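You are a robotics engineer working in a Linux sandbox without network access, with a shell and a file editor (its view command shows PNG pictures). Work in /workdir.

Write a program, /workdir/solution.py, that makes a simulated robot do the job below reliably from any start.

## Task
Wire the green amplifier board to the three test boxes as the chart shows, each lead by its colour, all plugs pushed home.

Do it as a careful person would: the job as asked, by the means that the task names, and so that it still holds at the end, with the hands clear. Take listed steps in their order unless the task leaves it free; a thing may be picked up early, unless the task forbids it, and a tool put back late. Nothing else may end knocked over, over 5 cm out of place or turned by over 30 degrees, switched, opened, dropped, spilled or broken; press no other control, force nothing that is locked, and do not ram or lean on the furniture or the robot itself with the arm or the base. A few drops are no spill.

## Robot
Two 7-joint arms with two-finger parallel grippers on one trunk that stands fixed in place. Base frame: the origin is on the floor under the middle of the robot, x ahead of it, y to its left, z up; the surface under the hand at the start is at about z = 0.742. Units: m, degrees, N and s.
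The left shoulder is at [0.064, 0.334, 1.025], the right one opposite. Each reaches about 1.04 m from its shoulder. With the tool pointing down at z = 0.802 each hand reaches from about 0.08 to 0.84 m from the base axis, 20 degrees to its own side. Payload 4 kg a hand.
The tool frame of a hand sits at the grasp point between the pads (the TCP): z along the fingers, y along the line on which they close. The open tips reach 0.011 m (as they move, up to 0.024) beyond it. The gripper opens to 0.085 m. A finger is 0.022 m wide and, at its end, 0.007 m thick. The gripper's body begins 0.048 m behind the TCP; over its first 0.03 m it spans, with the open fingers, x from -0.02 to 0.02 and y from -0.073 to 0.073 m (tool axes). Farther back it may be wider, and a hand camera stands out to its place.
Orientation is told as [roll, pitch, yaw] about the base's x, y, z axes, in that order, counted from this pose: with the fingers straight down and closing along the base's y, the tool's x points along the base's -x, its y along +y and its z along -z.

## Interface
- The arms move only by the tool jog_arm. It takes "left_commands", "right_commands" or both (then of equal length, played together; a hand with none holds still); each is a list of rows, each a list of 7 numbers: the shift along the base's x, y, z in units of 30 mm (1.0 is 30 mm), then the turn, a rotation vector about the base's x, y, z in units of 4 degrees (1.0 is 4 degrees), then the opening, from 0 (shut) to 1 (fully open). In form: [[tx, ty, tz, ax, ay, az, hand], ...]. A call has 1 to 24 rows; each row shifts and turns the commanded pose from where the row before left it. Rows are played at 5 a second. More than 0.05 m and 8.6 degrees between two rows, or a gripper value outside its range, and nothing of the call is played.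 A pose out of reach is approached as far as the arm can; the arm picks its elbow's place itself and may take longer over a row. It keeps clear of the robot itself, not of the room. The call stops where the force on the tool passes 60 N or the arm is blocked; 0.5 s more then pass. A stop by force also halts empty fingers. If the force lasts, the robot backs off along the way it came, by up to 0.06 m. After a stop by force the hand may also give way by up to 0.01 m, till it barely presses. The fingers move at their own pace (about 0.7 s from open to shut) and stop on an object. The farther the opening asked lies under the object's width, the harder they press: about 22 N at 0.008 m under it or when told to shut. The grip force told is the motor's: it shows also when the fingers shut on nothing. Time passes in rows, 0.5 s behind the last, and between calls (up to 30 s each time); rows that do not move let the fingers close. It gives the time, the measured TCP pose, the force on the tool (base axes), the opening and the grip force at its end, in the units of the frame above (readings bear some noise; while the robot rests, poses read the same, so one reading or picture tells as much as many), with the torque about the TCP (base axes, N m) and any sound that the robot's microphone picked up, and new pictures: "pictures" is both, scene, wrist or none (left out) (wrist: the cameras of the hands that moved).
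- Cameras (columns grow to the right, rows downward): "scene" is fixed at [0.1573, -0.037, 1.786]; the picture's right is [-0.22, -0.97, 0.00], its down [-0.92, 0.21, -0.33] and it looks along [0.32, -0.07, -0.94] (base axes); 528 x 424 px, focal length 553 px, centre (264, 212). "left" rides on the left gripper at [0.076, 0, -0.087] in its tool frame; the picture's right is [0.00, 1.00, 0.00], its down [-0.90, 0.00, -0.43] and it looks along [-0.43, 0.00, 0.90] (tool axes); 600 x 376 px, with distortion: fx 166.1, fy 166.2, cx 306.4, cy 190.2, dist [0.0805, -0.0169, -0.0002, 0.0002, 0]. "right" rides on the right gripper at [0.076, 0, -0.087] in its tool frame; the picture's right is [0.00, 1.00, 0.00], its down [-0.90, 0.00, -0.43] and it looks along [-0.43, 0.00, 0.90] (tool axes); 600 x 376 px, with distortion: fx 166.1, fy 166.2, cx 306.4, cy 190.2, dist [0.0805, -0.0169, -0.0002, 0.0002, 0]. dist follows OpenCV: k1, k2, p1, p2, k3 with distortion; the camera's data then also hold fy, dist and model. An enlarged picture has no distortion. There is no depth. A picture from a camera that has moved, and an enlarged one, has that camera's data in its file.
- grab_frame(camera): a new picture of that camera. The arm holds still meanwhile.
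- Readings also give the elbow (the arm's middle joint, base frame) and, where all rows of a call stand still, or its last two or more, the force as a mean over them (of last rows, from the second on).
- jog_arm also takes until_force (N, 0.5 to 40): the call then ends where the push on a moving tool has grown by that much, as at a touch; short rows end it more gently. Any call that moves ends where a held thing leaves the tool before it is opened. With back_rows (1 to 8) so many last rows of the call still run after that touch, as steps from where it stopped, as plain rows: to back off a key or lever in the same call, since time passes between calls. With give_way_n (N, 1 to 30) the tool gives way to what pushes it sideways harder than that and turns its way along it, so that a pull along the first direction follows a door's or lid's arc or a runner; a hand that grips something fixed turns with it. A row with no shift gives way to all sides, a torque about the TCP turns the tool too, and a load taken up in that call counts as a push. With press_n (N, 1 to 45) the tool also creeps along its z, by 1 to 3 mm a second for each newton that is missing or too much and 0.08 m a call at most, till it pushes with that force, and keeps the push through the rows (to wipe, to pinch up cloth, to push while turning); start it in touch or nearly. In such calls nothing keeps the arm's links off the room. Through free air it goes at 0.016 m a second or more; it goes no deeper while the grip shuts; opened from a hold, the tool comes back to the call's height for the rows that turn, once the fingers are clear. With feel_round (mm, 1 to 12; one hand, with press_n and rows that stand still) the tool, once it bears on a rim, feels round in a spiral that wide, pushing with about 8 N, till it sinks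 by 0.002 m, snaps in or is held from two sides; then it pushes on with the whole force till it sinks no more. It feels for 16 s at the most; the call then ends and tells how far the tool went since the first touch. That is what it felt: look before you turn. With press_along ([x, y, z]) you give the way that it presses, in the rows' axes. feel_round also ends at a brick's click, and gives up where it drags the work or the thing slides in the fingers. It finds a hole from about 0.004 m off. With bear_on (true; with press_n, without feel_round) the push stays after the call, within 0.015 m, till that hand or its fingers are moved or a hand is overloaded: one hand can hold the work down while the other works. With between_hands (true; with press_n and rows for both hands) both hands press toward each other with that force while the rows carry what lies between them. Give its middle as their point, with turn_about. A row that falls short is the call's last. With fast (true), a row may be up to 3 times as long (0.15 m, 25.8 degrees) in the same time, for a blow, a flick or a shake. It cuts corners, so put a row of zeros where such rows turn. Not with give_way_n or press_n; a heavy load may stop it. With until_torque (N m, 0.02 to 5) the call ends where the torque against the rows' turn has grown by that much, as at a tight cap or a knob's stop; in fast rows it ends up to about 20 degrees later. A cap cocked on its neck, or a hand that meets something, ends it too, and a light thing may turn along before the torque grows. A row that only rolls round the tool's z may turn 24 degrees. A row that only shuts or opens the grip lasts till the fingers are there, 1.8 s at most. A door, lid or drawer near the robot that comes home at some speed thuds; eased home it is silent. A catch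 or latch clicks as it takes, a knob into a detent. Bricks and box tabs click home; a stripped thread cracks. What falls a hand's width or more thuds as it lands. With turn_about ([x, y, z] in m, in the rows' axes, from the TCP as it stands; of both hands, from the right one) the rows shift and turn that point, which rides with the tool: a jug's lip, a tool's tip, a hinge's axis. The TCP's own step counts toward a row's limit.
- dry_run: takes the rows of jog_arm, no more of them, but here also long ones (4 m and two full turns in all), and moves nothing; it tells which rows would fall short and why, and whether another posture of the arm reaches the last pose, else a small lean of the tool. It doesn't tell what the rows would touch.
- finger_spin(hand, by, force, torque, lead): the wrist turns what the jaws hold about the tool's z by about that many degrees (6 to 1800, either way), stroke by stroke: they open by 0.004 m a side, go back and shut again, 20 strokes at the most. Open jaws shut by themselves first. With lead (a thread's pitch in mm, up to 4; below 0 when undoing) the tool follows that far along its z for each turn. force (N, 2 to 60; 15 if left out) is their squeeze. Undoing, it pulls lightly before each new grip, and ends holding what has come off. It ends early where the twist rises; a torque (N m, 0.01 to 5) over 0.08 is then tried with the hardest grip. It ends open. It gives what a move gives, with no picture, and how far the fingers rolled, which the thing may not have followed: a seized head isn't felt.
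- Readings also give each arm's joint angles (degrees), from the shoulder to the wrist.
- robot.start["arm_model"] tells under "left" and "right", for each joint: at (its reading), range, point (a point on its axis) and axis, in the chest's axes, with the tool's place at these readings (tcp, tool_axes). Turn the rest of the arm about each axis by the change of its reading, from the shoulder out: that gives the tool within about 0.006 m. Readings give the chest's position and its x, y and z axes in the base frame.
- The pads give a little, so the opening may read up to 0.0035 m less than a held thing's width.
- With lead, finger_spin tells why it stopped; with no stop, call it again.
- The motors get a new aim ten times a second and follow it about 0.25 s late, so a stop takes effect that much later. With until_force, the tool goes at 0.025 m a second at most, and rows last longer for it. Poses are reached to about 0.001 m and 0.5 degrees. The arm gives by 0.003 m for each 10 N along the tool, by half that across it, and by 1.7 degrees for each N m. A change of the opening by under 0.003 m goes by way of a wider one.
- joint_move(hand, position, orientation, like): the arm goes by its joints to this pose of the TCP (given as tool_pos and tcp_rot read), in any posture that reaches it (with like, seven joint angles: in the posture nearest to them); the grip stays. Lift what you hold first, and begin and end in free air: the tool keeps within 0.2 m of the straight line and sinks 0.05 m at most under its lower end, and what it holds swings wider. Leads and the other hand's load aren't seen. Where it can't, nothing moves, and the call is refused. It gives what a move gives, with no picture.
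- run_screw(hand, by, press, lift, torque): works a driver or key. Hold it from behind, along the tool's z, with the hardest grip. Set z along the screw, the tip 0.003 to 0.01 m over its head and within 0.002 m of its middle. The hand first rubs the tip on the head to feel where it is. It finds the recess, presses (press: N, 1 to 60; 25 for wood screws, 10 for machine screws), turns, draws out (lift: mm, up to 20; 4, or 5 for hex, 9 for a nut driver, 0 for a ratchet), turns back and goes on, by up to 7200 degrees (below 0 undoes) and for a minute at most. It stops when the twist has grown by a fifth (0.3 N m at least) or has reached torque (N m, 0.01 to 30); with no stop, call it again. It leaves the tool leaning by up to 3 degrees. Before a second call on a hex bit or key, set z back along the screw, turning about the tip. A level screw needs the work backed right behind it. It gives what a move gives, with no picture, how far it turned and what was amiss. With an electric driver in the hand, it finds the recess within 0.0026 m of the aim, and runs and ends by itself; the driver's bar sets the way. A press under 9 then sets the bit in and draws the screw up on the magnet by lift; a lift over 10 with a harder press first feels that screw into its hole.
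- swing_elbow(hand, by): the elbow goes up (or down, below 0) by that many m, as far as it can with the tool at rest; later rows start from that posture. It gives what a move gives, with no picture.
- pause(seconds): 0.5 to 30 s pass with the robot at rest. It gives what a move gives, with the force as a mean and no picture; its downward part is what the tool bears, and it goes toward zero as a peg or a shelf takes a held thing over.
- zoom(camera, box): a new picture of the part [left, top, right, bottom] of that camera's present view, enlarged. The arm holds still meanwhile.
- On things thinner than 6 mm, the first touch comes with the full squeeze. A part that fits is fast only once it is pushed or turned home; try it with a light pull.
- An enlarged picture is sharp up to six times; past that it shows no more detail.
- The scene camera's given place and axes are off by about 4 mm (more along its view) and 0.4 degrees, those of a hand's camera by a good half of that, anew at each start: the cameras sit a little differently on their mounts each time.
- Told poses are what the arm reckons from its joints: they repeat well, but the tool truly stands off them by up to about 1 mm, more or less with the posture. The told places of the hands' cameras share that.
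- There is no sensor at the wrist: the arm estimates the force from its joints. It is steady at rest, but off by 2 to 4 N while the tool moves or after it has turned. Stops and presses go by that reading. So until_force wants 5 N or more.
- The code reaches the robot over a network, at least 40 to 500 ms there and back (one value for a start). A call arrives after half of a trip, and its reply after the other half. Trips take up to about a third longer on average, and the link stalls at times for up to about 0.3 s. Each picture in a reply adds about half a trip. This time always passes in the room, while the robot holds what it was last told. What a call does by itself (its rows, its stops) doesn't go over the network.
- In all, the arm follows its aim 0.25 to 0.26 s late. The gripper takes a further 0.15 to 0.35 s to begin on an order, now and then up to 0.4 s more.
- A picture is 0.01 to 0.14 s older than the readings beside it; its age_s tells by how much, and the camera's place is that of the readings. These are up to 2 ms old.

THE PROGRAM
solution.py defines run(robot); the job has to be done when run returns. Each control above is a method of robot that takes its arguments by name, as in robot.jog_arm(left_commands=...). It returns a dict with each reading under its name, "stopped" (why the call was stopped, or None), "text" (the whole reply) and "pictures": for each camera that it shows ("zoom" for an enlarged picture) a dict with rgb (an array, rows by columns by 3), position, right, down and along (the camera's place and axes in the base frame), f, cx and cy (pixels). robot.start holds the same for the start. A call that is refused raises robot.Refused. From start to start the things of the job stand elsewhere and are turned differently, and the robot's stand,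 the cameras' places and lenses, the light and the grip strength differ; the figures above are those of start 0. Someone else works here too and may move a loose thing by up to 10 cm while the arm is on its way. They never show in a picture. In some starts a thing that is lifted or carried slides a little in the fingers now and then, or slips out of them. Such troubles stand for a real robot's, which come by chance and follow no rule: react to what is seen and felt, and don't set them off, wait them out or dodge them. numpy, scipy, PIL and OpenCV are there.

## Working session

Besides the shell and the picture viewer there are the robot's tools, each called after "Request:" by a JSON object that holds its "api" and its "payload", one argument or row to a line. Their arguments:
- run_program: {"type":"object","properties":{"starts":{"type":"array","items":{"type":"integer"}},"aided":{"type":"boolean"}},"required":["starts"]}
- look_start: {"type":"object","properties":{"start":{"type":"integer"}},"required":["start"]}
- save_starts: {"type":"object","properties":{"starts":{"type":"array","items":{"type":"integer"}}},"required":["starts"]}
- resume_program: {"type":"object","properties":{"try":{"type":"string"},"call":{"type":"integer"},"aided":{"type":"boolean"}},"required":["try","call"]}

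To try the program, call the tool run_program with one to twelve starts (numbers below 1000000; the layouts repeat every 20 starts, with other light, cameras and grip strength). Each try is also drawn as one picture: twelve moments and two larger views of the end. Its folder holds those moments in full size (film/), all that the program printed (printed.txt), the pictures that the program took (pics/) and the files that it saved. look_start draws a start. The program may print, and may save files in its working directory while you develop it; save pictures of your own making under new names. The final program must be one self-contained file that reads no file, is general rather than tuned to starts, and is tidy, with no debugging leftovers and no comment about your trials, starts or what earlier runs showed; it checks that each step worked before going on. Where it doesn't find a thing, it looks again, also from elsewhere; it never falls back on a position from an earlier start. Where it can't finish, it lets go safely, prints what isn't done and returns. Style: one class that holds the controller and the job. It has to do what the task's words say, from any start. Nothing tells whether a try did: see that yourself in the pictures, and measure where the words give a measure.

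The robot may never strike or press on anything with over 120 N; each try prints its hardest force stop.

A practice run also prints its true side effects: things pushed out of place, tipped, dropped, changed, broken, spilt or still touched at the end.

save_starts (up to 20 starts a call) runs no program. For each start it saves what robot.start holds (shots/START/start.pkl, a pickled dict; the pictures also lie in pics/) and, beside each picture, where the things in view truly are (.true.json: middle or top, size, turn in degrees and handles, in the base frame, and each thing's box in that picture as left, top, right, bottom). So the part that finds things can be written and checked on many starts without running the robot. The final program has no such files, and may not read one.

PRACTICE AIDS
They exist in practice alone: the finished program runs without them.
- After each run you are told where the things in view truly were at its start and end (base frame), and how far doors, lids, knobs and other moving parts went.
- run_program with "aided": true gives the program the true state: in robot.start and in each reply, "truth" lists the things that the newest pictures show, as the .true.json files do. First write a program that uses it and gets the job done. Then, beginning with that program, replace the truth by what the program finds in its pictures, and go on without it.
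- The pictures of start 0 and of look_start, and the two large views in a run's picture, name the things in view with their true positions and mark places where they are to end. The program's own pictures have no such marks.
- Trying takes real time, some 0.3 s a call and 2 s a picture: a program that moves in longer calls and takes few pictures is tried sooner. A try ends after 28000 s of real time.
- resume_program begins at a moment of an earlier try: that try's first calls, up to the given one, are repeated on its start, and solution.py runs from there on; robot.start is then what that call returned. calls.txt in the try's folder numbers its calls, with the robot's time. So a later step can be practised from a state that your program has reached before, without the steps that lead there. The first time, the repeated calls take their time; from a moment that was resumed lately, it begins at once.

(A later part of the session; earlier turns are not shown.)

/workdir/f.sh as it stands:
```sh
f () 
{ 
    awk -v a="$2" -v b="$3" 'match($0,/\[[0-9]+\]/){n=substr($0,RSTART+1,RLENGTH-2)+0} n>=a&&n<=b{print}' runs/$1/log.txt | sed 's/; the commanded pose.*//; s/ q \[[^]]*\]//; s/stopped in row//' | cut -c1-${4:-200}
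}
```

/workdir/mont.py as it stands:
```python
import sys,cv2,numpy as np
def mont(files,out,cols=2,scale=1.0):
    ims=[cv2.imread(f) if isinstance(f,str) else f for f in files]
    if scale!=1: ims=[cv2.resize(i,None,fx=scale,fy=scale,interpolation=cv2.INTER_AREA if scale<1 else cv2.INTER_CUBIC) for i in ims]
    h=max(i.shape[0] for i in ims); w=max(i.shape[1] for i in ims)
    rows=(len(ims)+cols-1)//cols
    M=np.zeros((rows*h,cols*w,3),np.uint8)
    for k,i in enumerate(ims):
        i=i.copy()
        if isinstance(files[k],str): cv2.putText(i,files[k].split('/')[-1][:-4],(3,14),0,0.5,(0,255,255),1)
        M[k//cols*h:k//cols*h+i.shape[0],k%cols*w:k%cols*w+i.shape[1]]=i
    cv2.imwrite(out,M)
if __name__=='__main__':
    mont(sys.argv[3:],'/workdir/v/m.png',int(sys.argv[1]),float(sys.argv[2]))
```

View /workdir/v/m.png

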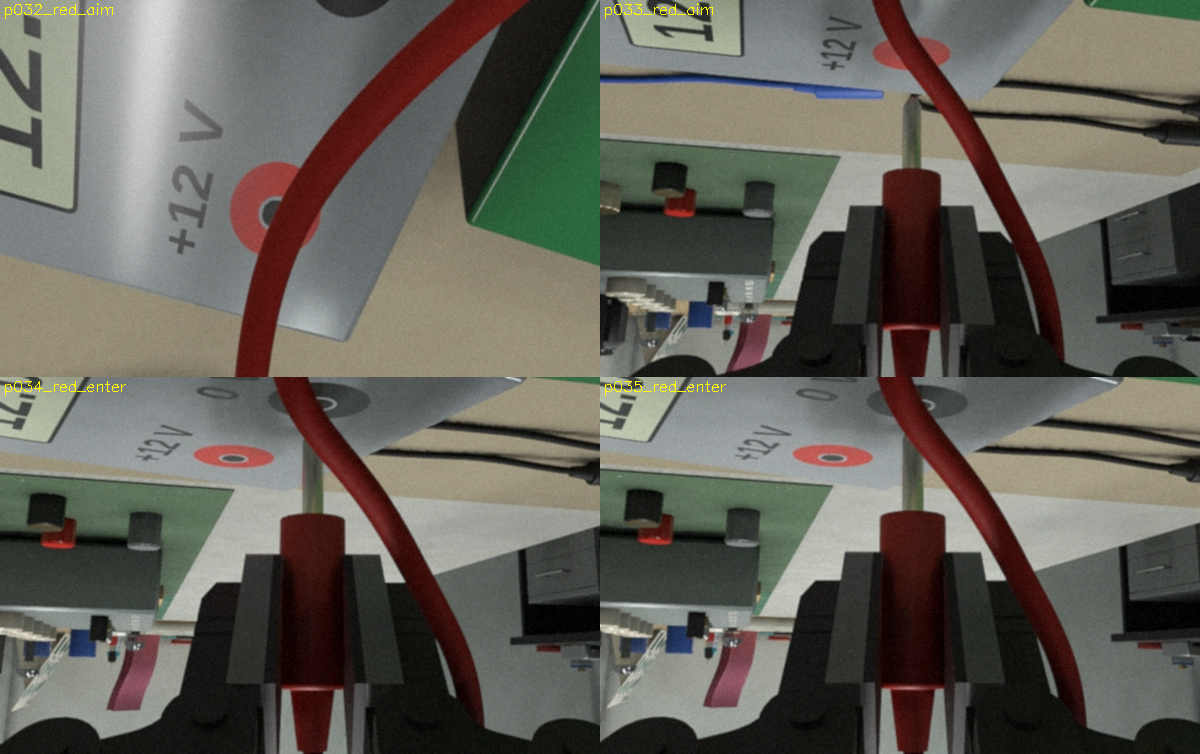

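```bash
cd /workdir; . ./f.sh; f 022_start37 372 465 185 | grep -v "<< spot"
```

```text
  [372] t901.0 jog_arm r [0.4403, -0.3141, 1.17] [0.1, -15.2, 35.7] F [-2.6, 0.1, -1.0] gap 0.0236 
<< plug_in True cpu 4.0
NOTE [372] STEP green box True {'left': None, 'right': None}
>> pick [blue] [372]
  [373] t917.4 jog_arm l [0.5497, 0.1959, 0.8931] [0.3, 0.1, 17.2] F [-1.6, -1.6, 1.2] gap 0.0192 
  [374] pic p085_blu_pick left
      truth [([0.547, 0.205, 0.748], 89, 104.0), ([0.542, 0.191, 0.747], 90, 98.0)]
  [375] t923.6 jog_arm l [0.5357, 0.1918, 0.8798] [-0.4, 0.0, 7.6] F [-0.6, -0.6, -0.6] gap 0.0192 
  [376] t925.7 jog_arm l [0.5355, 0.1908, 0.8111] [-0.1, -0.2, 7.6] F [-1.9, -0.2, 0.5] gap 0.0192 
  [377] pic p086_blu_take_lying left
      truth [([0.547, 0.205, 0.748], 89, 104.0), ([0.542, 0.191, 0.747], 90, 98.0)]
NOTE [377] lying Plug(0.53,[0.546  0.1919 0.7502],[0.99  0.141 0.027]) -0.0150
  [378] t928.2 jog_arm l [0.5312, 0.1899, 0.7906] [0.3, 0.0, 7.6] F [1.0, 0.0, -0.6] gap 0.0192 
  [379] t930.0 jog_arm l [0.5322, 0.1893, 0.7776] [0.3, -0.1, 7.6] F [0.2, -1.4, 1.9] gap 0.0192 STOP  5 (left hand): the force on the tool changed by as much as was asked
  [380] t933.5 jog_arm l [0.5309, 0.1894, 0.8605] [0.0, 0.1, 7.6] F [-0.9, -0.8, 1.3] gap 0.0112 
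  [381] t934.6 jog_arm l [0.5231, 0.19, 0.8767] [0.0, 0.1, 7.6] F [0.0, -0.3, 0.0] gap 0.0112 
  [382] t936.5 jog_arm l [0.5233, 0.1892, 0.8083] [0.0, 0.1, 7.6] F [-1.4, -0.1, 0.2] gap 0.0112 
  [383] pic p087_blu_take_lying left
      truth [([0.547, 0.204, 0.748], 89, 104.0), ([0.542, 0.19, 0.747], 90, 98.0)]
NOTE [383] lying Plug(0.49,[0.5459 0.1916 0.7508],[0.99  0.141 0.023]) -0.0285
  [384] t938.9 jog_arm l [0.5177, 0.187, 0.7905] [0.0, 0.1, 7.5] F [1.4, -0.8, -0.2] gap 0.0112 
  [385] t940.9 jog_arm l [0.5177, 0.1874, 0.7712] [0.2, -0.4, 7.6] F [-2.0, 0.4, 2.2] gap 0.0112 STOP  5 (left hand): the force on the tool changed by as much as was asked
  [386] t942.5 jog_arm l [0.5179, 0.1868, 0.7726] [0.1, -0.5, 7.5] F [-2.9, -1.2, 5.1] gap 0.0 
  [387] t944.2 jog_arm l [0.5181, 0.1868, 0.7729] [0.2, -0.4, 7.6] F [-1.6, -0.9, -0.4] gap 0.0108 
<< pick False cpu 20.8
NOTE [387] STEP blue pick False {'left': None, 'right': None}
  [388] t946.7 jog_arm l [0.5174, 0.1871, 0.9282] [-0.1, -0.2, 7.5] F [0.6, -0.8, -0.7] gap 0.0108 
  [389] t949.8 jog_arm l [0.4598, 0.3802, 1.1002] [0.0, -14.9, 39.4] F [-0.1, 0.5, 1.1] gap 0.0108 
>> pick [blue] [389]
  [390] t953.0 jog_arm l [0.5458, 0.1308, 1.0133] [-0.1, -10.3, 10.3] F [-1.4, 0.1, 0.1] gap 0.0108 
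  [391] pic p088_blu_look_over left
      truth [([0.546, 0.205, 0.748], 89, 97.0), ([0.543, 0.192, 0.748], 90, 96.0)]
  [392] pic p089_blu_look_over left
      truth [([0.546, 0.205, 0.748], 89, 97.0), ([0.543, 0.192, 0.748], 90, 96.0)]
  [393] pic p090_blu_look_over left
      truth [([0.546, 0.205, 0.748], 89, 97.0), ([0.543, 0.192, 0.748], 90, 96.0)]
  [394] pic p091_blu_look_over left
      truth [([0.546, 0.205, 0.748], 89, 97.0), ([0.543, 0.192, 0.748], 90, 96.0)]
  [395] t957.7 jog_arm l [0.4602, 0.3782, 1.0991] [0.1, -14.8, 39.2] F [-1.2, 1.0, 2.0] gap 0.0108 
  [396] t960.4 jog_arm r [0.5298, -0.2702, 1.0128] [-0.1, -10.1, 40.8] F [-2.5, 0.4, -0.4] gap 0.0236 
  [397] pic p092_blu_look_over right
      truth [([0.546, 0.205, 0.748], 89, 97.0), ([0.543, 0.192, 0.748], 90, 96.0)]
  [398] pic p093_blu_look_over right
      truth [([0.546, 0.205, 0.748], 89, 97.0), ([0.543, 0.192, 0.748], 90, 96.0)]
  [399] t968.3 jog_arm r [0.4393, -0.316, 1.1702] [0.0, -14.8, 35.7] F [-2.0, 0.8, -1.6] gap 0.0236 
  [400] t971.4 jog_arm l [0.5474, 0.196, 0.9087] [0.0, 0.1, 16.7] F [-1.8, -1.0, 0.4] gap 0.0187 
  [401] pic p094_blu_pick left
      truth [([0.546, 0.205, 0.748], 89, 97.0), ([0.543, 0.192, 0.748], 90, 96.0)]
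  [402] t977.8 jog_arm l [0.5326, 0.1914, 0.8929] [0.2, -0.3, 5.9] F [-1.9, -0.2, 0.6] gap 0.0187 
  [403] t979.0 jog_arm l [0.5325, 0.191, 0.8237] [0.0, 0.0, 5.9] F [-1.3, -0.3, 0.6] gap 0.0187 
  [404] pic p095_blu_take_lying left
      truth [([0.546, 0.205, 0.748], 89, 97.0), ([0.543, 0.192, 0.748], 90, 96.0)]
NOTE [404] lying Plug(0.57,[0.5478 0.1935 0.748 ],[0.995 0.103 0.   ]) -0.0150
  [405] t981.7 jog_arm l [0.5329, 0.1919, 0.7884] [0.0, 0.1, 5.9] F [-1.1, -1.6, -1.2] gap 0.0187 
  [406] t983.4 jog_arm l [0.534, 0.192, 0.7774] [0.0, 0.0, 5.9] F [0.3, 0.4, 2.0] gap 0.0187 STOP  4 (left hand): the force on the tool changed by as much as was asked
  [407] t986.4 jog_arm l [0.5328, 0.1922, 0.8619] [0.0, 0.0, 5.9] F [0.5, 0.8, 0.3] gap 0.0108 
  [408] t987.3 jog_arm l [0.5186, 0.1902, 0.8932] [0.0, -0.1, 5.9] F [2.1, 0.1, 0.0] gap 0.0108 
  [409] t988.5 jog_arm l [0.5196, 0.1898, 0.8238] [0.0, 0.1, 5.9] F [1.8, 0.8, 0.5] gap 0.0108 
  [410] pic p096_blu_take_lying left
      truth [([0.545, 0.205, 0.748], 89, 97.0), ([0.543, 0.192, 0.748], 90, 96.0)]
NOTE [410] lying Plug(0.59,[0.5482 0.1934 0.748 ],[0.995 0.102 0.   ]) -0.0285
  [411] t991.2 jog_arm l [0.5198, 0.1905, 0.7877] [0.0, 0.1, 5.9] F [-0.4, -0.3, -0.3] gap 0.0108 
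  [412] t992.8 jog_arm l [0.5192, 0.1895, 0.7709] [0.1, 0.0, 5.8] F [-2.0, -0.2, 5.1] gap 0.0108 
<< pick False cpu 11.4
NOTE [412] STEP blue pick False {'left': None, 'right': None}
  [413] t994.5 jog_arm l [0.5197, 0.1909, 0.9303] [-0.1, 0.0, 5.9] F [0.9, 0.1, 0.2] gap 0.0108 
  [414] t996.9 jog_arm l [0.4596, 0.3808, 1.0992] [-0.1, -15.1, 39.2] F [0.7, 1.9, 1.0] gap 0.0108 
>> pick [blue] [414]
  [415] t999.4 jog_arm l [0.5461, 0.1282, 1.0123] [0.0, -9.6, 10.1] F [0.0, 1.2, 0.1] gap 0.0108 
  [416] pic p097_blu_look_over left
      truth [([0.545, 0.205, 0.748], 88, 98.0), ([0.543, 0.192, 0.748], 90, 95.0)]
  [417] pic p098_blu_look_over left
      truth [([0.545, 0.205, 0.748], 88, 98.0), ([0.543, 0.192, 0.748], 90, 95.0)]
  [418] pic p099_blu_look_over left
      truth [([0.545, 0.205, 0.748], 88, 98.0), ([0.543, 0.192, 0.748], 90, 95.0)]
  [419] pic p100_blu_look_over left
      truth [([0.545, 0.205, 0.748], 88, 98.0), ([0.543, 0.192, 0.748], 90, 95.0)]
  [420] t1003.7 jog_arm l [0.4584, 0.3807, 1.0999] [0.0, -15.3, 39.4] F [0.5, 1.4, 1.2] gap 0.0108 
  [421] t1005.6 jog_arm r [0.5314, -0.2693, 1.012] [0.2, -10.0, 40.5] F [-1.3, 1.3, 0.8] gap 0.0236 
  [422] pic p101_blu_look_over right
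      truth [([0.545, 0.205, 0.748], 88, 98.0), ([0.543, 0.192, 0.748], 90, 95.0)]
  [423] pic p102_blu_look_over right
      truth [([0.545, 0.205, 0.748], 88, 98.0), ([0.543, 0.192, 0.748], 90, 95.0)]
  [424] t1014.4 jog_arm r [0.4407, -0.3144, 1.1692] [-0.4, -14.8, 36.1] F [-1.8, 0.5, -1.0] gap 0.0236 
  [425] t1016.9 jog_arm l [0.5466, 0.1939, 0.9078] [0.1, 0.0, 16.6] F [0.8, 0.4, 0.9] gap 0.0187 
  [426] pic p103_blu_pick left
      truth [([0.545, 0.205, 0.748], 88, 98.0), ([0.543, 0.192, 0.748], 90, 95.0)]
  [427] t1022.7 jog_arm l [0.5486, 0.1934, 0.8935] [-0.6, 0.1, 5.2] F [-0.4, 0.0, 1.2] gap 0.0187 
  [428] t1024.1 jog_arm l [0.5469, 0.1934, 0.824] [0.1, -0.1, 5.3] F [-0.2, 0.4, 0.3] gap 0.0187 
  [429] pic p104_blu_take_lying left
      truth [([0.545, 0.205, 0.748], 88, 98.0), ([0.543, 0.192, 0.748], 90, 95.0)]
NOTE [429] lying Plug(0.55,[0.5474 0.193  0.748 ],[0.996 0.088 0.   ]) 0
  [430] t1026.9 jog_arm l [0.5482, 0.1929, 0.7881] [0.1, 0.0, 4.8] F [0.3, 0.2, 0.4] gap 0.0187 
  [431] t1028.6 jog_arm l [0.5478, 0.1926, 0.7776] [0.2, 0.0, 5.3] F [-2.7, -0.2, 0.4] gap 0.0187 STOP  4 (left hand): the force on the tool changed by as much as was asked
  [432] t1031.4 jog_arm l [0.5476, 0.1927, 0.8618] [0.1, 0.0, 5.3] F [-1.0, -1.4, -0.6] gap 0.0108 
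  [433] t1032.6 jog_arm l [0.5188, 0.1909, 0.8931] [0.1, -0.1, 5.3] F [0.2, -0.5, -0.8] gap 0.0108 
  [434] t1033.7 jog_arm l [0.5191, 0.1904, 0.8235] [0.1, 0.0, 4.8] F [-0.6, -0.7, -0.4] gap 0.0108 
  [435] pic p105_blu_take_lying left
      truth [([0.545, 0.205, 0.748], 89, 98.0), ([0.543, 0.192, 0.748], 90, 95.0)]
NOTE [435] lying Plug(0.62,[0.5482 0.1928 0.748 ],[0.996 0.09  0.   ]) -0.0285
  [436] t1036.5 jog_arm l [0.5204, 0.1904, 0.788] [-0.1, 0.3, 5.3] F [-1.0, -0.1, 1.3] gap 0.0108 
  [437] t1038.1 jog_arm l [0.5191, 0.1892, 0.7712] [0.1, -0.2, 4.7] F [-1.2, -1.3, 5.1] gap 0.0108 
<< pick False cpu 11.6
NOTE [437] STEP blue pick False {'left': None, 'right': None}
  [438] t1039.8 jog_arm l [0.5199, 0.1913, 0.9299] [0.1, -0.2, 4.8] F [1.0, -0.8, -0.6] gap 0.0108 
  [439] t1042.4 jog_arm l [0.4602, 0.3797, 1.1007] [-0.2, -14.8, 39.8] F [2.5, 1.1, 0.7] gap 0.0108 
>> pick [blue] [439]
  [440] t1045.5 jog_arm l [0.5449, 0.1308, 1.0121] [0.2, -10.2, 9.9] F [1.8, -0.4, -0.5] gap 0.0108 
  [441] pic p106_blu_look_over left
      truth [([0.545, 0.205, 0.748], 88, 96.0), ([0.543, 0.191, 0.748], 90, 95.0)]
  [442] pic p107_blu_look_over left
      truth [([0.545, 0.205, 0.748], 88, 96.0), ([0.543, 0.191, 0.748], 90, 95.0)]
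  [443] pic p108_blu_look_over left
      truth [([0.545, 0.205, 0.748], 88, 96.0), ([0.543, 0.191, 0.748], 90, 95.0)]
  [444] pic p109_blu_look_over left
      truth [([0.545, 0.205, 0.748], 88, 96.0), ([0.543, 0.191, 0.748], 90, 95.0)]
  [445] t1050.2 jog_arm l [0.4607, 0.3781, 1.0997] [-0.4, -15.2, 39.3] F [1.7, 1.6, 0.2] gap 0.0108 
  [446] t1052.9 jog_arm r [0.5304, -0.2704, 1.0127] [0.1, -10.1, 40.6] F [-1.7, -0.1, -0.2] gap 0.0236 
  [447] pic p110_blu_look_over right
      truth [([0.545, 0.205, 0.748], 88, 96.0), ([0.543, 0.191, 0.748], 90, 95.0)]
  [448] pic p111_blu_look_over right
      truth [([0.545, 0.205, 0.748], 88, 96.0), ([0.543, 0.191, 0.748], 90, 95.0)]
  [449] t1072.3 jog_arm r [0.4399, -0.3147, 1.1708] [-0.3, -14.7, 36.1] F [-1.4, 2.0, -1.1] gap 0.0236 
  [450] t1075.6 jog_arm l [0.5501, 0.1967, 0.8977] [0.3, 0.1, 17.3] F [1.2, 0.5, -0.4] gap 0.0187 
  [451] pic p112_blu_pick left
      truth [([0.545, 0.205, 0.748], 88, 96.0), ([0.543, 0.191, 0.748], 90, 95.0)]
  [452] t1081.9 jog_arm l [0.5558, 0.2068, 0.8909] [-0.2, -0.1, 6.0] F [1.3, -0.1, -0.1] gap 0.0187 
  [453] t1083.0 jog_arm l [0.5552, 0.2068, 0.8227] [0.0, 0.2, 6.1] F [1.3, -1.1, 0.6] gap 0.0187 
  [454] pic p113_blu_take_lying left
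      truth [([0.545, 0.205, 0.748], 88, 96.0), ([0.543, 0.191, 0.748], 90, 95.0)]
NOTE [454] lying Plug(0.43,[0.5482 0.2058 0.7513],[0.993 0.114 0.023]) 0.0050
  [455] t1086.0 jog_arm l [0.5525, 0.2068, 0.7915] [0.0, 0.3, 6.6] F [-0.5, -0.1, 0.0] gap 0.0187 
  [456] t1087.8 jog_arm l [0.5527, 0.2058, 0.7777] [0.2, -0.1, 6.7] F [1.5, -0.1, 1.5] gap 0.0187 STOP  5 (left hand): the force on the tool changed by as much as was asked
  [457] t1091.3 jog_arm l [0.5529, 0.2056, 0.8607] [0.2, -0.2, 6.2] F [0.7, -0.1, -1.3] gap 0.0108 
  [458] t1092.4 jog_arm l [0.5218, 0.2044, 0.8897] [0.0, 0.0, 6.7] F [2.0, -1.0, -0.2] gap 0.0108 
  [459] t1093.8 jog_arm l [0.5213, 0.2034, 0.8186] [0.0, 0.1, 6.1] F [1.8, 0.4, -0.2] gap 0.0108 
  [460] pic p114_blu_take_lying left
      truth [([0.545, 0.204, 0.748], 88, 97.0), ([0.543, 0.191, 0.748], 89, 95.0)]
NOTE [460] lying Plug(0.37,[0.5479 0.205  0.7526],[0.993 0.117 0.033]) -0.0285
  [461] t1097.4 jog_arm l [0.5198, 0.2018, 0.7929] [-0.1, 0.0, 6.1] F [0.1, -0.2, 0.3] gap 0.0108 
  [462] t1099.5 jog_arm l [0.52, 0.2006, 0.7728] [-0.1, 0.0, 6.1] F [-1.2, 0.1, 3.0] gap 0.0108 STOP  5 (left hand): the force on the tool changed by as much as was asked
  [463] t1101.0 jog_arm l [0.5199, 0.2014, 0.7729] [-0.1, 0.0, 6.1] F [-1.5, 0.0, 2.1] gap 0.0 
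  [464] t1102.6 jog_arm l [0.52, 0.2013, 0.7718] [-0.1, 0.0, 6.6] F [-0.5, 0.5, -1.2] gap 0.0108 
<< pick False cpu 24.1
NOTE [464] STEP blue pick False {'left': None, 'right': None}
  [465] t1104.3 jog_arm l [0.5195, 0.2013, 0.9321] [-0.1, -0.1, 6.6] F [-0.6, -0.8, -0.2] gap 0.0108 
```

```bash
cd /workdir; export OMP_NUM_THREADS=1; d=runs/022_start37; python3 mont.py 2 1 $d/p085*.png $d/p086*.png $d/p096*.png $d/p113*.png; . ./f.sh; f 022_start37 465 567 170 | grep -E "lying|STOP|gap 0.0 |truth" | uniq | cut -c1-150 | tail -32
```

```text
      truth [([0.545, 0.201, 0.748], 89, 97.0), ([0.544, 0.189, 0.748], 89, 95.0)]
  [491] pic p128_blu_take_lying left
      truth [([0.545, 0.201, 0.748], 89, 97.0), ([0.544, 0.189, 0.748], 89, 95.0)]
NOTE [491] lying Plug(0.51,[0.5477 0.19   0.7504],[0.995 0.091 0.044]) 0
  [493] t1185.9 jog_arm l [0.5476, 0.1899, 0.7777] [-0.2, -0.1, 4.7] F [0.5, -0.7, 2.2] gap 0.0187 STOP  5 (left hand): the force on the tool changed 
  [497] pic p129_blu_take_lying left
      truth [([0.545, 0.201, 0.748], 89, 97.0), ([0.544, 0.189, 0.747], 90, 95.0)]
NOTE [497] lying Plug(0.51,[0.5475 0.1899 0.7509],[0.996 0.088 0.014]) -0.0285
  [499] t1195.8 jog_arm l [0.5184, 0.1871, 0.7719] [-0.2, -0.3, 4.7] F [0.2, -1.2, 1.4] gap 0.0108 STOP  5 (left hand): the force on the tool changed 
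  [500] t1197.2 jog_arm l [0.5182, 0.1882, 0.7721] [-0.2, -0.3, 4.7] F [-1.2, -0.3, 3.2] gap 0.0 
      truth [([0.544, 0.204, 0.748], 88, 95.0), ([0.544, 0.186, 0.748], 90, 87.0)]
  [528] pic p143_blu_take_lying left
      truth [([0.544, 0.204, 0.748], 88, 95.0), ([0.544, 0.186, 0.748], 90, 87.0)]
NOTE [528] lying Plug(0.37,[0.5499 0.2057 0.7516],[0.925 0.081 0.37 ]) 0
  [530] t1286.4 jog_arm l [0.5501, 0.2073, 0.7751] [-0.2, -0.2, 5.0] F [1.5, -0.5, 0.9] gap 0.0187 STOP  5 (left hand): the force on the tool changed 
  [534] pic p144_blu_take_lying left
      truth [([0.544, 0.203, 0.748], 90, 96.0), ([0.544, 0.186, 0.748], 90, 88.0)]
NOTE [534] lying Plug(0.34,[0.5478 0.2046 0.7549],[0.97  0.102 0.221]) -0.0285
  [538] t1303.7 jog_arm l [0.4922, 0.1659, 0.7746] [-0.4, -0.6, 5.1] F [-0.9, 0.2, 2.2] gap 0.004 STOP  9 (left hand): the force on the tool changed b
      truth [([0.52, 0.183, 0.748], 90, 100.0), ([0.526, 0.169, 0.748], 90, 90.0)]
  [556] pic p152_blu_take_lying left
      truth [([0.52, 0.183, 0.748], 90, 100.0), ([0.526, 0.169, 0.748], 90, 90.0)]
NOTE [556] lying Plug(0.57,[0.5246 0.1843 0.748 ],[0.985 0.17  0.   ]) -0.0150
  [558] t1347.3 jog_arm l [0.5102, 0.1809, 0.7776] [-0.4, -0.1, 9.5] F [-0.7, -1.0, 0.4] gap 0.0187 STOP  4 (left hand): the force on the tool changed
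  [562] pic p153_blu_take_lying left
      truth [([0.52, 0.183, 0.748], 90, 100.0), ([0.526, 0.169, 0.748], 90, 90.0)]
NOTE [562] lying Plug(0.59,[0.5247 0.1843 0.748 ],[0.986 0.169 0.   ]) -0.0285
```

View /workdir/v/m.png

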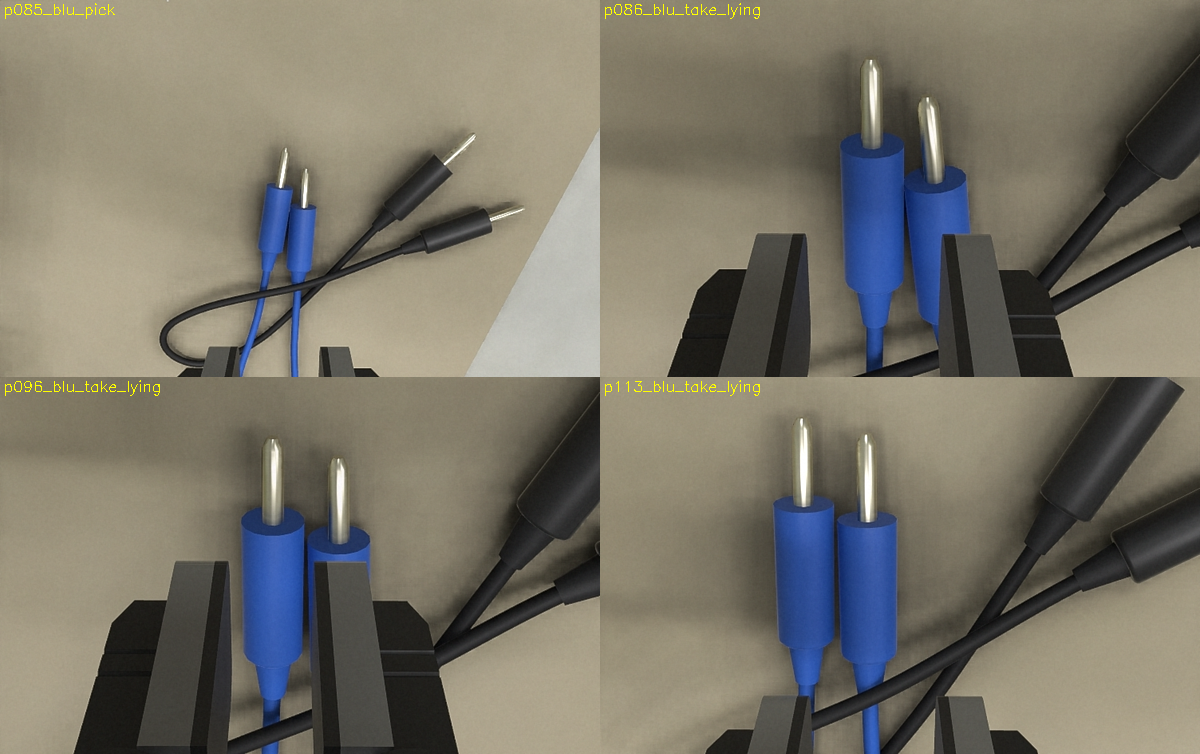

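```bash
cd /workdir; . ./f.sh; f 022_start37 714 743 175 | grep -v "pic p" | tail -42; echo; f 022_start34 91 94 230
```

```text
NOTE [721] ring [ 2.4843 -0.7863 -0.    ] 0.8908
NOTE [721] grip left 0.4831 [0.0045 0.0013 0.0205] [-0.6556  0.0087 -0.755 ] 40.9688 0.0081 was [0.0052 0.0002 0.0199] [-0.5911 -0.0043 -0.8066]
  [722] t1749.0 jog_arm l [0.5826, -0.1262, 0.8345] [1.1, -41.2, -8.7] F [-0.2, -0.9, -2.0] gap 0.012 
  [722] t1749.0 jog_arm r [0.6735, -0.2768, 0.92] [-0.2, -15.1, 38.4] F [-0.3, 0.3, -0.1] gap 0.012 
  [723] t1751.1 jog_arm l [0.5831, -0.1273, 0.829] [0.7, -41.3, -8.5] F [-0.7, 1.6, 7.4] gap 0.012 
NOTE [723] depth 0.0009
      truth [([0.595, -0.129, 0.806], 6, -67.0), ([0.674, -0.277, 0.893], 21, -119.0)]
NOTE [724] grip left 0.4547 [0.0043 0.0008 0.0214] [-0.6938  0.0008 -0.7202] 43.9317 0.0085 was [0.0045 0.0013 0.0205] [-0.6556  0.0087 -0.755 ]
NOTE [724] missed by [-0.0025  0.      0.    ] [-0.     -0.0004 -0.0014]
  [725] t1753.1 jog_arm l [0.5832, -0.1274, 0.8292] [0.7, -41.2, -8.6] F [1.0, 0.3, 1.8] gap 0.012 
  [726] t1754.3 jog_arm l [0.5853, -0.128, 0.8317] [0.6, -40.9, -8.7] F [0.4, 0.0, -0.6] gap 0.012 
  [727] t1756.5 jog_arm l [0.5856, -0.1277, 0.8295] [0.7, -40.9, -8.7] F [-0.2, 1.0, 0.8] gap 0.012 STOP  7 (left hand): the force on the tool changed by as much as was asked
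NOTE [727] depth -0.0005
      truth [([0.597, -0.129, 0.806], 6, -67.0), ([0.674, -0.277, 0.893], 21, -119.0)]
NOTE [728] grip left 0.4852 [0.0028 0.0003 0.0245] [-0.6485  0.0039 -0.7612] 40.4306 0.0101 was [0.0052 0.0008 0.0187] [-0.6938  0.0008 -0.7202]
NOTE [728] missed by [ 0.0028 -0.0014  0.    ] [ 0.0071 -0.002  -0.0024]
  [729] t1758.7 jog_arm l [0.5852, -0.1273, 0.8338] [0.7, -40.9, -8.7] F [0.7, -0.7, -1.0] gap 0.012 
  [730] t1759.6 jog_arm l [0.5835, -0.126, 0.8347] [0.7, -41.0, -8.7] F [0.3, 0.2, -1.2] gap 0.012 
  [731] t1762.1 jog_arm l [0.5828, -0.1271, 0.8293] [0.8, -41.3, -8.6] F [-0.8, 0.7, 1.1] gap 0.012 STOP  7 (left hand): the force on the tool changed by as much as was asked
NOTE [731] depth 0.0001
      truth [([0.594, -0.128, 0.806], 6, -67.0), ([0.674, -0.277, 0.893], 21, -119.0)]
NOTE [732] grip left 0.4518 [0.0041 0.001  0.0214] [-0.6912 -0.0047 -0.7227] 43.7220 0.0083 was [0.0045 0.0004 0.0199] [-0.6485  0.0039 -0.7612]
NOTE [732] missed by [-0.0018  0.0005  0.    ] [-0.0001  0.0003 -0.0009]
  [733] t1764.2 jog_arm l [0.583, -0.1263, 0.8336] [0.8, -41.3, -8.6] F [0.3, -0.8, -0.6] gap 0.012 
  [734] t1765.1 jog_arm l [0.5807, -0.1281, 0.8348] [0.8, -41.3, -8.6] F [0.1, -1.0, -0.2] gap 0.012 
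  [735] t1767.6 jog_arm l [0.5799, -0.1274, 0.828] [0.8, -41.3, -8.7] F [-0.7, 0.1, 1.4] gap 0.012 STOP  7 (left hand): the force on the tool changed by as much as was asked
NOTE [735] depth 0.0013
      truth [([0.591, -0.129, 0.804], 6, -67.0), ([0.674, -0.277, 0.893], 21, -119.0)]
NOTE [736] grip left 0.4525 [0.0042 0.0009 0.022 ] [-0.7195 -0.0064 -0.6944] 46.0168 0.0087 was [0.0048 0.0011 0.0195] [-0.6912 -0.0047 -0.7227]
NOTE [736] missed by [-0.0087  0.0007  0.    ] [-0.0039 -0.     -0.0027]
  [737] t1769.8 jog_arm l [0.5811, -0.1272, 0.8323] [0.7, -41.3, -8.6] F [-0.9, 1.6, -0.1] gap 0.012 
  [738] t1771.2 jog_arm l [0.5876, -0.1286, 0.833] [0.7, -41.3, -8.6] F [-1.3, 0.5, 0.5] gap 0.012 
  [739] t1773.5 jog_arm l [0.5883, -0.1282, 0.8294] [0.8, -41.3, -8.6] F [-0.3, 0.0, 1.2] gap 0.012 STOP  7 (left hand): the force on the tool changed by as much as was asked
NOTE [739] depth -0.0014
      truth [([0.6, -0.129, 0.806], 6, -67.0), ([0.674, -0.277, 0.893], 21, -119.0)]
NOTE [740] grip left 0.4892 [0.0039 0.0007 0.0224] [-0.6249  0.0014 -0.7807] 38.6724 0.0093 was [0.0061 0.0009 0.0168] [-0.7195 -0.0064 -0.6944]
NOTE [740] missed by [ 0.0062 -0.0014  0.    ] [ 0.0089 -0.0018 -0.0015]
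  [741] t1775.6 jog_arm l [0.588, -0.128, 0.8338] [0.7, -41.3, -8.6] F [0.9, 0.0, -0.6] gap 0.012 
  [742] t1776.9 jog_arm l [0.5818, -0.1265, 0.8344] [0.8, -41.3, -8.7] F [1.1, 0.6, 0.3] gap 0.012 
  [743] t1779.1 jog_arm l [0.5821, -0.1262, 0.8673] [0.7, -41.3, -8.6] F [0.1, -0.1, -1.3] gap 0.012 
<< plug_in False cpu 4.6
NOTE [743] STEP black board False {'left': 'upright', 'right': 'upright'}

  [91] t221.3 jog_arm l [0.4601, 0.3789, 1.1001] [-0.3, -14.8, 39.3] F [-0.2, 0.7, 1.1] gap 0.0237 
<< plug_in True cpu 2.2
NOTE [91] STEP red board True {'left': None, 'right': 'upright'}
>> plug_in [right red [box 0] 0] [91]
NOTE [91] roll 35
  [92] t223.3 jog_arm r [0.7228, -0.0432, 0.9253] [2.8, -24.9, 72.6] F [-1.0, -1.7, 0.8] gap 0.0117 
  [93] t226.0 jog_arm r [0.7167, 0.062, 0.9328] [1.0, -34.7, 96.8] F [0.1, -0.9, 1.0] gap 0.0117 
   SHORT {'right': array([0.0002, 0.0135, 0.0004])} ['right hand out of reach, approached as far as the arm can: row 5 (row 5: joint 4 at its end (1 is at the shoulder); short by 0.012 m and 3.0 degrees)', "right joints allow a tu
<< plug_in False cpu 0.0
NOTE [93] STEP red box False {'left': None, 'right': 'upright'}
>> plug_in [right red [box 0] 1] [93]
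NOTE [93] roll 15
  [94] t227.6 jog_arm r [0.7279, 0.0748, 0.9324] [0.6, -35.6, 79.7] F [-1.7, -2.0, 0.2] gap 0.0117 
```

```bash
cd /workdir; . ./f.sh; f 022_start25 686 716 175 | grep -v "pic p"; echo; f 022_start25 788 801 175 | grep -v "pic p"
```

```text
  [686] t1409.4 jog_arm l [0.4598, 0.3793, 1.1006] [-0.1, -15.1, 39.3] F [-1.0, 0.4, -0.4] gap 0.0248 
<< plug_in True cpu 2.0
NOTE [686] STEP white board True {'left': None, 'right': 'upright'}
>> plug_in [right white [box 5] 0] [686]
NOTE [686] roll 35
  [687] t1411.0 jog_arm r [0.6252, -0.2305, 0.9251] [2.3, -24.4, 60.2] F [1.6, -0.2, -0.1] gap 0.0116 
  [688] t1412.7 jog_arm r [0.6233, -0.1475, 0.9329] [0.2, -35.0, 86.7] F [0.3, -0.3, -1.1] gap 0.0116 
NOTE [689] ring [0.5493 0.4601 0.    ] 0.6439
  [690] t1414.3 jog_arm r [0.6185, -0.1859, 0.9082] [0.1, -34.2, 83.6] F [0.4, -1.2, -0.3] gap 0.0116 
  [691] t1416.1 jog_arm r [0.6183, -0.186, 0.8587] [0.6, -34.5, 83.4] F [0.5, 1.0, 1.1] gap 0.0116 
NOTE [692] ring [ 0.0359 -0.984  -0.    ] 0.4988
NOTE [692] grip right 0.3314 [ 0.0057 -0.0002  0.0199] [-0.5799 -0.0044 -0.8146] 35.4468 0.0086 was [ 0.0055 -0.0001  0.0188] [-0.5663  0.0039 -0.8242]
  [693] t1418.0 jog_arm r [0.6183, -0.1875, 0.8523] [-0.2, -35.7, 83.3] F [0.7, -0.3, 0.8] gap 0.0116 
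  [694] t1419.0 jog_arm r [0.6275, -0.1858, 0.8529] [-0.3, -35.6, 83.4] F [-0.5, -0.7, 0.5] gap 0.0116 
  [695] t1421.5 jog_arm r [0.6274, -0.1859, 0.8477] [-0.3, -35.7, 83.4] F [-0.3, -0.2, 3.7] gap 0.0116 
  [696] t1424.8 jog_arm r [0.6372, -0.1672, 0.845] [-0.3, -35.5, 83.5] F [0.3, -0.7, -1.9] gap 0.012 
  [697] t1428.2 jog_arm r [0.5991, -0.2058, 0.8486] [-0.4, -35.5, 83.5] F [1.4, 0.3, 0.2] gap 0.0116 
  [698] t1431.5 jog_arm r [0.5989, -0.1665, 0.848] [-0.4, -35.5, 83.5] F [1.7, -1.7, -0.5] gap 0.0116 
  [699] t1434.8 jog_arm r [0.6374, -0.2063, 0.8484] [-0.3, -35.5, 83.5] F [-0.2, 1.2, -1.1] gap 0.0116 
  [700] t1435.8 jog_arm r [0.6364, -0.2061, 0.8655] [-0.3, -35.5, 83.5] F [1.2, 0.2, -1.0] gap 0.0116 
  [701] t1436.9 jog_arm r [0.6186, -0.1867, 0.8666] [-0.4, -35.5, 83.6] F [1.4, 0.2, -0.6] gap 0.0116 
  [702] t1438.2 jog_arm r [0.6192, -0.1871, 0.8536] [-0.3, -35.5, 83.5] F [0.0, 1.2, -0.3] gap 0.0116 
  [703] t1440.3 jog_arm r [0.6187, -0.1861, 0.8441] [-0.4, -35.5, 83.5] F [-0.2, -1.5, 3.4] gap 0.0116 
NOTE [703] depth 0.0038
  [704] t1443.2 jog_arm r [0.6197, -0.1787, 0.8356] [-1.1, -36.1, 84.4] F [-0.7, 6.3, 16.7] gap 0.0116 
NOTE [704] pressed 21 0.0122 False
  [705] t1445.9 jog_arm r [0.6204, -0.1792, 0.8236] [-0.9, -36.5, 84.2] F [-2.8, 4.8, 26.5] gap 0.0116 
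NOTE [705] pressed 27 0.0242 False
  [706] t1446.8 jog_arm r [0.621, -0.1814, 0.8234] [-1.2, -36.1, 84.3] F [3.6, 3.4, 9.6] gap 0.0116 
  [707] t1447.8 jog_arm r [0.6203, -0.1841, 0.8235] [-0.9, -35.8, 84.1] F [1.7, 1.4, 4.4] gap 0.0116 
NOTE [708] stands 0.2563 [ 0.0015 -0.0001  0.0101]
  [709] t1451.3 jog_arm r [0.6177, -0.186, 0.8624] [-0.6, -35.4, 83.9] F [0.7, -1.6, -2.3] gap 0.0116 
<< plug_in False cpu 1.7
NOTE [709] STEP white box False {'left': None, 'right': 'upright'}
>> plug_in [right white [box 5] 1] [709]
NOTE [709] roll 15
  [710] t1452.9 jog_arm r [0.6344, -0.1499, 0.934] [-0.1, -35.6, 66.3] F [-0.2, -1.6, -1.1] gap 0.0116 
NOTE [711] ring [ 1.9116 -2.0171 -0.    ] 0.8201
  [712] t1454.6 jog_arm r [0.6182, -0.1882, 0.9088] [-0.4, -35.4, 63.4] F [1.3, -2.9, -0.6] gap 0.0116 
  [713] t1456.3 jog_arm r [0.6175, -0.1878, 0.8597] [-0.4, -35.3, 63.4] F [1.1, -0.6, -0.6] gap 0.0116 
NOTE [714] ring [ 0.1378 -0.6051 -0.    ] 0.8259
NOTE [714] grip right 0.2194 [-0.0035 -0.0001  0.0049] [-0.5951 -0.0075 -0.8036] 36.5200 -0.0090 was [ 0.0057 -0.0002  0.0199] [-0.5799 -0.0044 -0.8146]
  [715] t1458.6 jog_arm r [0.6175, -0.1873, 0.867] [-0.4, -35.3, 63.6] F [0.3, -2.0, -1.6] gap 0.0116 
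<< plug_in False cpu 0.8
NOTE [715] STEP white box False {'left': None, 'right': 'askew'}
  [716] t1459.9 jog_arm r [0.6175, -0.1874, 0.8668] [0.0, -35.7, 63.3] F [0.3, -1.3, -0.7] gap 0.0304 
>> unplug [left white [board 5]] [716]

  [788] t1614.3 jog_arm r [0.6215, -0.1933, 0.8481] [-0.2, -37.2, 93.6] F [-1.7, -1.1, 8.1] gap 0.012 
NOTE [788] depth 0.0016
NOTE [789] grip right 0.3193 [ 0.006  -0.0002  0.0192] [-0.6237 -0.0168 -0.7815] 38.5938 0.0082 was [ 0.0028 -0.0001  0.0232] [-0.6033  0.0034 -0.7975]
NOTE [789] missed by [-0.0001 -0.0063  0.    ] [-0.0002 -0.0056 -0.0004]
  [790] t1616.5 jog_arm r [0.6217, -0.1932, 0.8483] [-0.2, -37.1, 93.6] F [0.0, 0.1, 0.1] gap 0.012 
  [791] t1617.8 jog_arm r [0.6221, -0.1868, 0.853] [-0.2, -37.0, 93.6] F [0.0, -1.4, -1.2] gap 0.012 
  [792] t1619.9 jog_arm r [0.6225, -0.1864, 0.8433] [-0.8, -37.3, 93.9] F [4.4, 0.8, 4.1] gap 0.012 
NOTE [792] depth 0.0048
  [793] t1622.6 jog_arm r [0.6227, -0.1876, 0.8341] [-0.7, -37.7, 93.9] F [-0.7, -1.6, 18.7] gap 0.012 
NOTE [793] pressed 21 0.0140 False
  [794] t1625.4 jog_arm r [0.6227, -0.1881, 0.8262] [-0.7, -37.5, 93.9] F [-0.9, -1.6, 21.4] gap 0.012 
   HEARD snap
NOTE [794] pressed 27 0.0219 True
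  [795] t1626.3 jog_arm r [0.6228, -0.1879, 0.8264] [-0.4, -37.1, 93.7] F [3.0, -2.0, 8.6] gap 0.012 
  [796] t1627.2 jog_arm r [0.6227, -0.1879, 0.8264] [-0.6, -37.1, 93.7] F [5.4, -0.2, 3.4] gap 0.012 
NOTE [797] stands 0.2698 [0.0014 0.0001 0.0014]
  [798] t1630.2 jog_arm r [0.6226, -0.1879, 0.8266] [-0.6, -37.2, 93.7] F [1.6, -0.4, -0.5] gap 0.0239 
  [799] t1631.9 jog_arm r [0.6231, -0.2174, 0.8653] [0.0, -37.2, 93.3] F [1.7, -1.1, -0.5] gap 0.0239 
  [800] t1633.0 jog_arm r [0.6225, -0.2168, 0.9314] [0.0, -37.1, 93.3] F [1.8, -0.3, -1.6] gap 0.0239 
  [801] t1635.8 jog_arm r [0.4392, -0.3132, 1.171] [0.1, -15.0, 36.4] F [2.9, -0.3, -0.1] gap 0.0239 
<< plug_in True cpu 2.9
NOTE [801] STEP white box True {'left': None, 'right': None}
>> pick [black] [801]
```

```bash
cd /workdir; export OMP_NUM_THREADS=1; . ./f.sh; f 022_start37 714 722 175 | grep -v "t17.. *jog_arm r"; d=runs/022_start37; ls $d/*bla_[ae]*.png; python3 mont.py 3 0.75 $d/*bla_[ae]*.png runs/022_start25/p15[23]*.png
```

```text
  [714] t1736.1 jog_arm l [0.46, 0.1681, 0.9514] [0.2, -25.1, 10.1] F [-0.7, 0.3, -0.9] gap 0.012 
  [714] t1736.1 jog_arm r [0.5998, 0.0579, 1.0223] [0.0, -15.2, 68.8] F [0.4, 0.5, 0.0] gap 0.012 
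<< take_hanging True cpu 5.3
NOTE [714] STEP black take True {'left': 'upright', 'right': 'upright'}
>> plug_in [left black [board 4] 0] [714]
NOTE [714] roll 0
  [715] t1738.7 jog_arm l [0.5152, 0.0672, 0.938] [-0.5, -29.0, 5.0] F [-0.5, -0.7, -1.9] gap 0.012 
  [715] t1738.7 jog_arm r [0.6241, -0.0535, 0.9866] [0.2, -15.1, 58.3] F [0.1, 1.5, -0.7] gap 0.012 
  [716] t1740.6 jog_arm l [0.5717, -0.0335, 0.9254] [-0.5, -32.2, -0.5] F [-0.7, -1.2, -1.0] gap 0.012 
  [716] t1740.6 jog_arm r [0.6493, -0.1666, 0.9523] [-0.3, -14.9, 48.7] F [-0.8, 0.6, -0.3] gap 0.012 
  [717] t1742.5 jog_arm l [0.6258, -0.1323, 0.9127] [-0.1, -36.4, -6.2] F [0.1, 0.6, -0.6] gap 0.012 
  [717] t1742.5 jog_arm r [0.6741, -0.2784, 0.9172] [0.1, -14.8, 38.2] F [0.4, 1.4, -0.4] gap 0.012 
  [718] pic p187_bla_aim left
      truth [([0.635, -0.133, 0.888], 2, -65.0), ([0.674, -0.278, 0.891], 21, -119.0)]
NOTE [718] ring [ 0.2155  1.2942 -0.    ] 0.9314
  [719] t1745.0 jog_arm l [0.5867, -0.1259, 0.8886] [-0.5, -36.2, -7.6] F [0.0, -0.4, -2.3] gap 0.012 
  [719] t1745.0 jog_arm r [0.6739, -0.2781, 0.9164] [0.1, -15.3, 38.3] F [0.9, 0.6, -0.3] gap 0.012 
  [720] t1746.8 jog_arm l [0.5863, -0.1264, 0.8373] [-0.5, -36.2, -7.6] F [-0.6, -0.9, -1.8] gap 0.012 
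  [720] t1746.8 jog_arm r [0.6734, -0.2765, 0.9168] [0.2, -14.8, 38.3] F [-0.3, 1.1, 0.3] gap 0.012 
  [721] pic p188_bla_aim left
      truth [([0.595, -0.127, 0.813], 2, -67.0), ([0.674, -0.277, 0.89], 21, -119.0)]
NOTE [721] ring [ 2.4843 -0.7863 -0.    ] 0.8908
NOTE [721] grip left 0.4831 [0.0045 0.0013 0.0205] [-0.6556  0.0087 -0.755 ] 40.9688 0.0081 was [0.0052 0.0002 0.0199] [-0.5911 -0.0043 -0.8066]
  [722] t1749.0 jog_arm l [0.5826, -0.1262, 0.8345] [1.1, -41.2, -8.7] F [-0.2, -0.9, -2.0] gap 0.012 
  [722] t1749.0 jog_arm r [0.6735, -0.2768, 0.92] [-0.2, -15.1, 38.4] F [-0.3, 0.3, -0.1] gap 0.012 
runs/022_start37/p187_bla_aim.png
runs/022_start37/p188_bla_aim.png
runs/022_start37/p189_bla_enter.png
runs/022_start37/p190_bla_enter.png
runs/022_start37/p191_bla_enter.png
runs/022_start37/p192_bla_enter.png
runs/022_start37/p193_bla_enter.png
```

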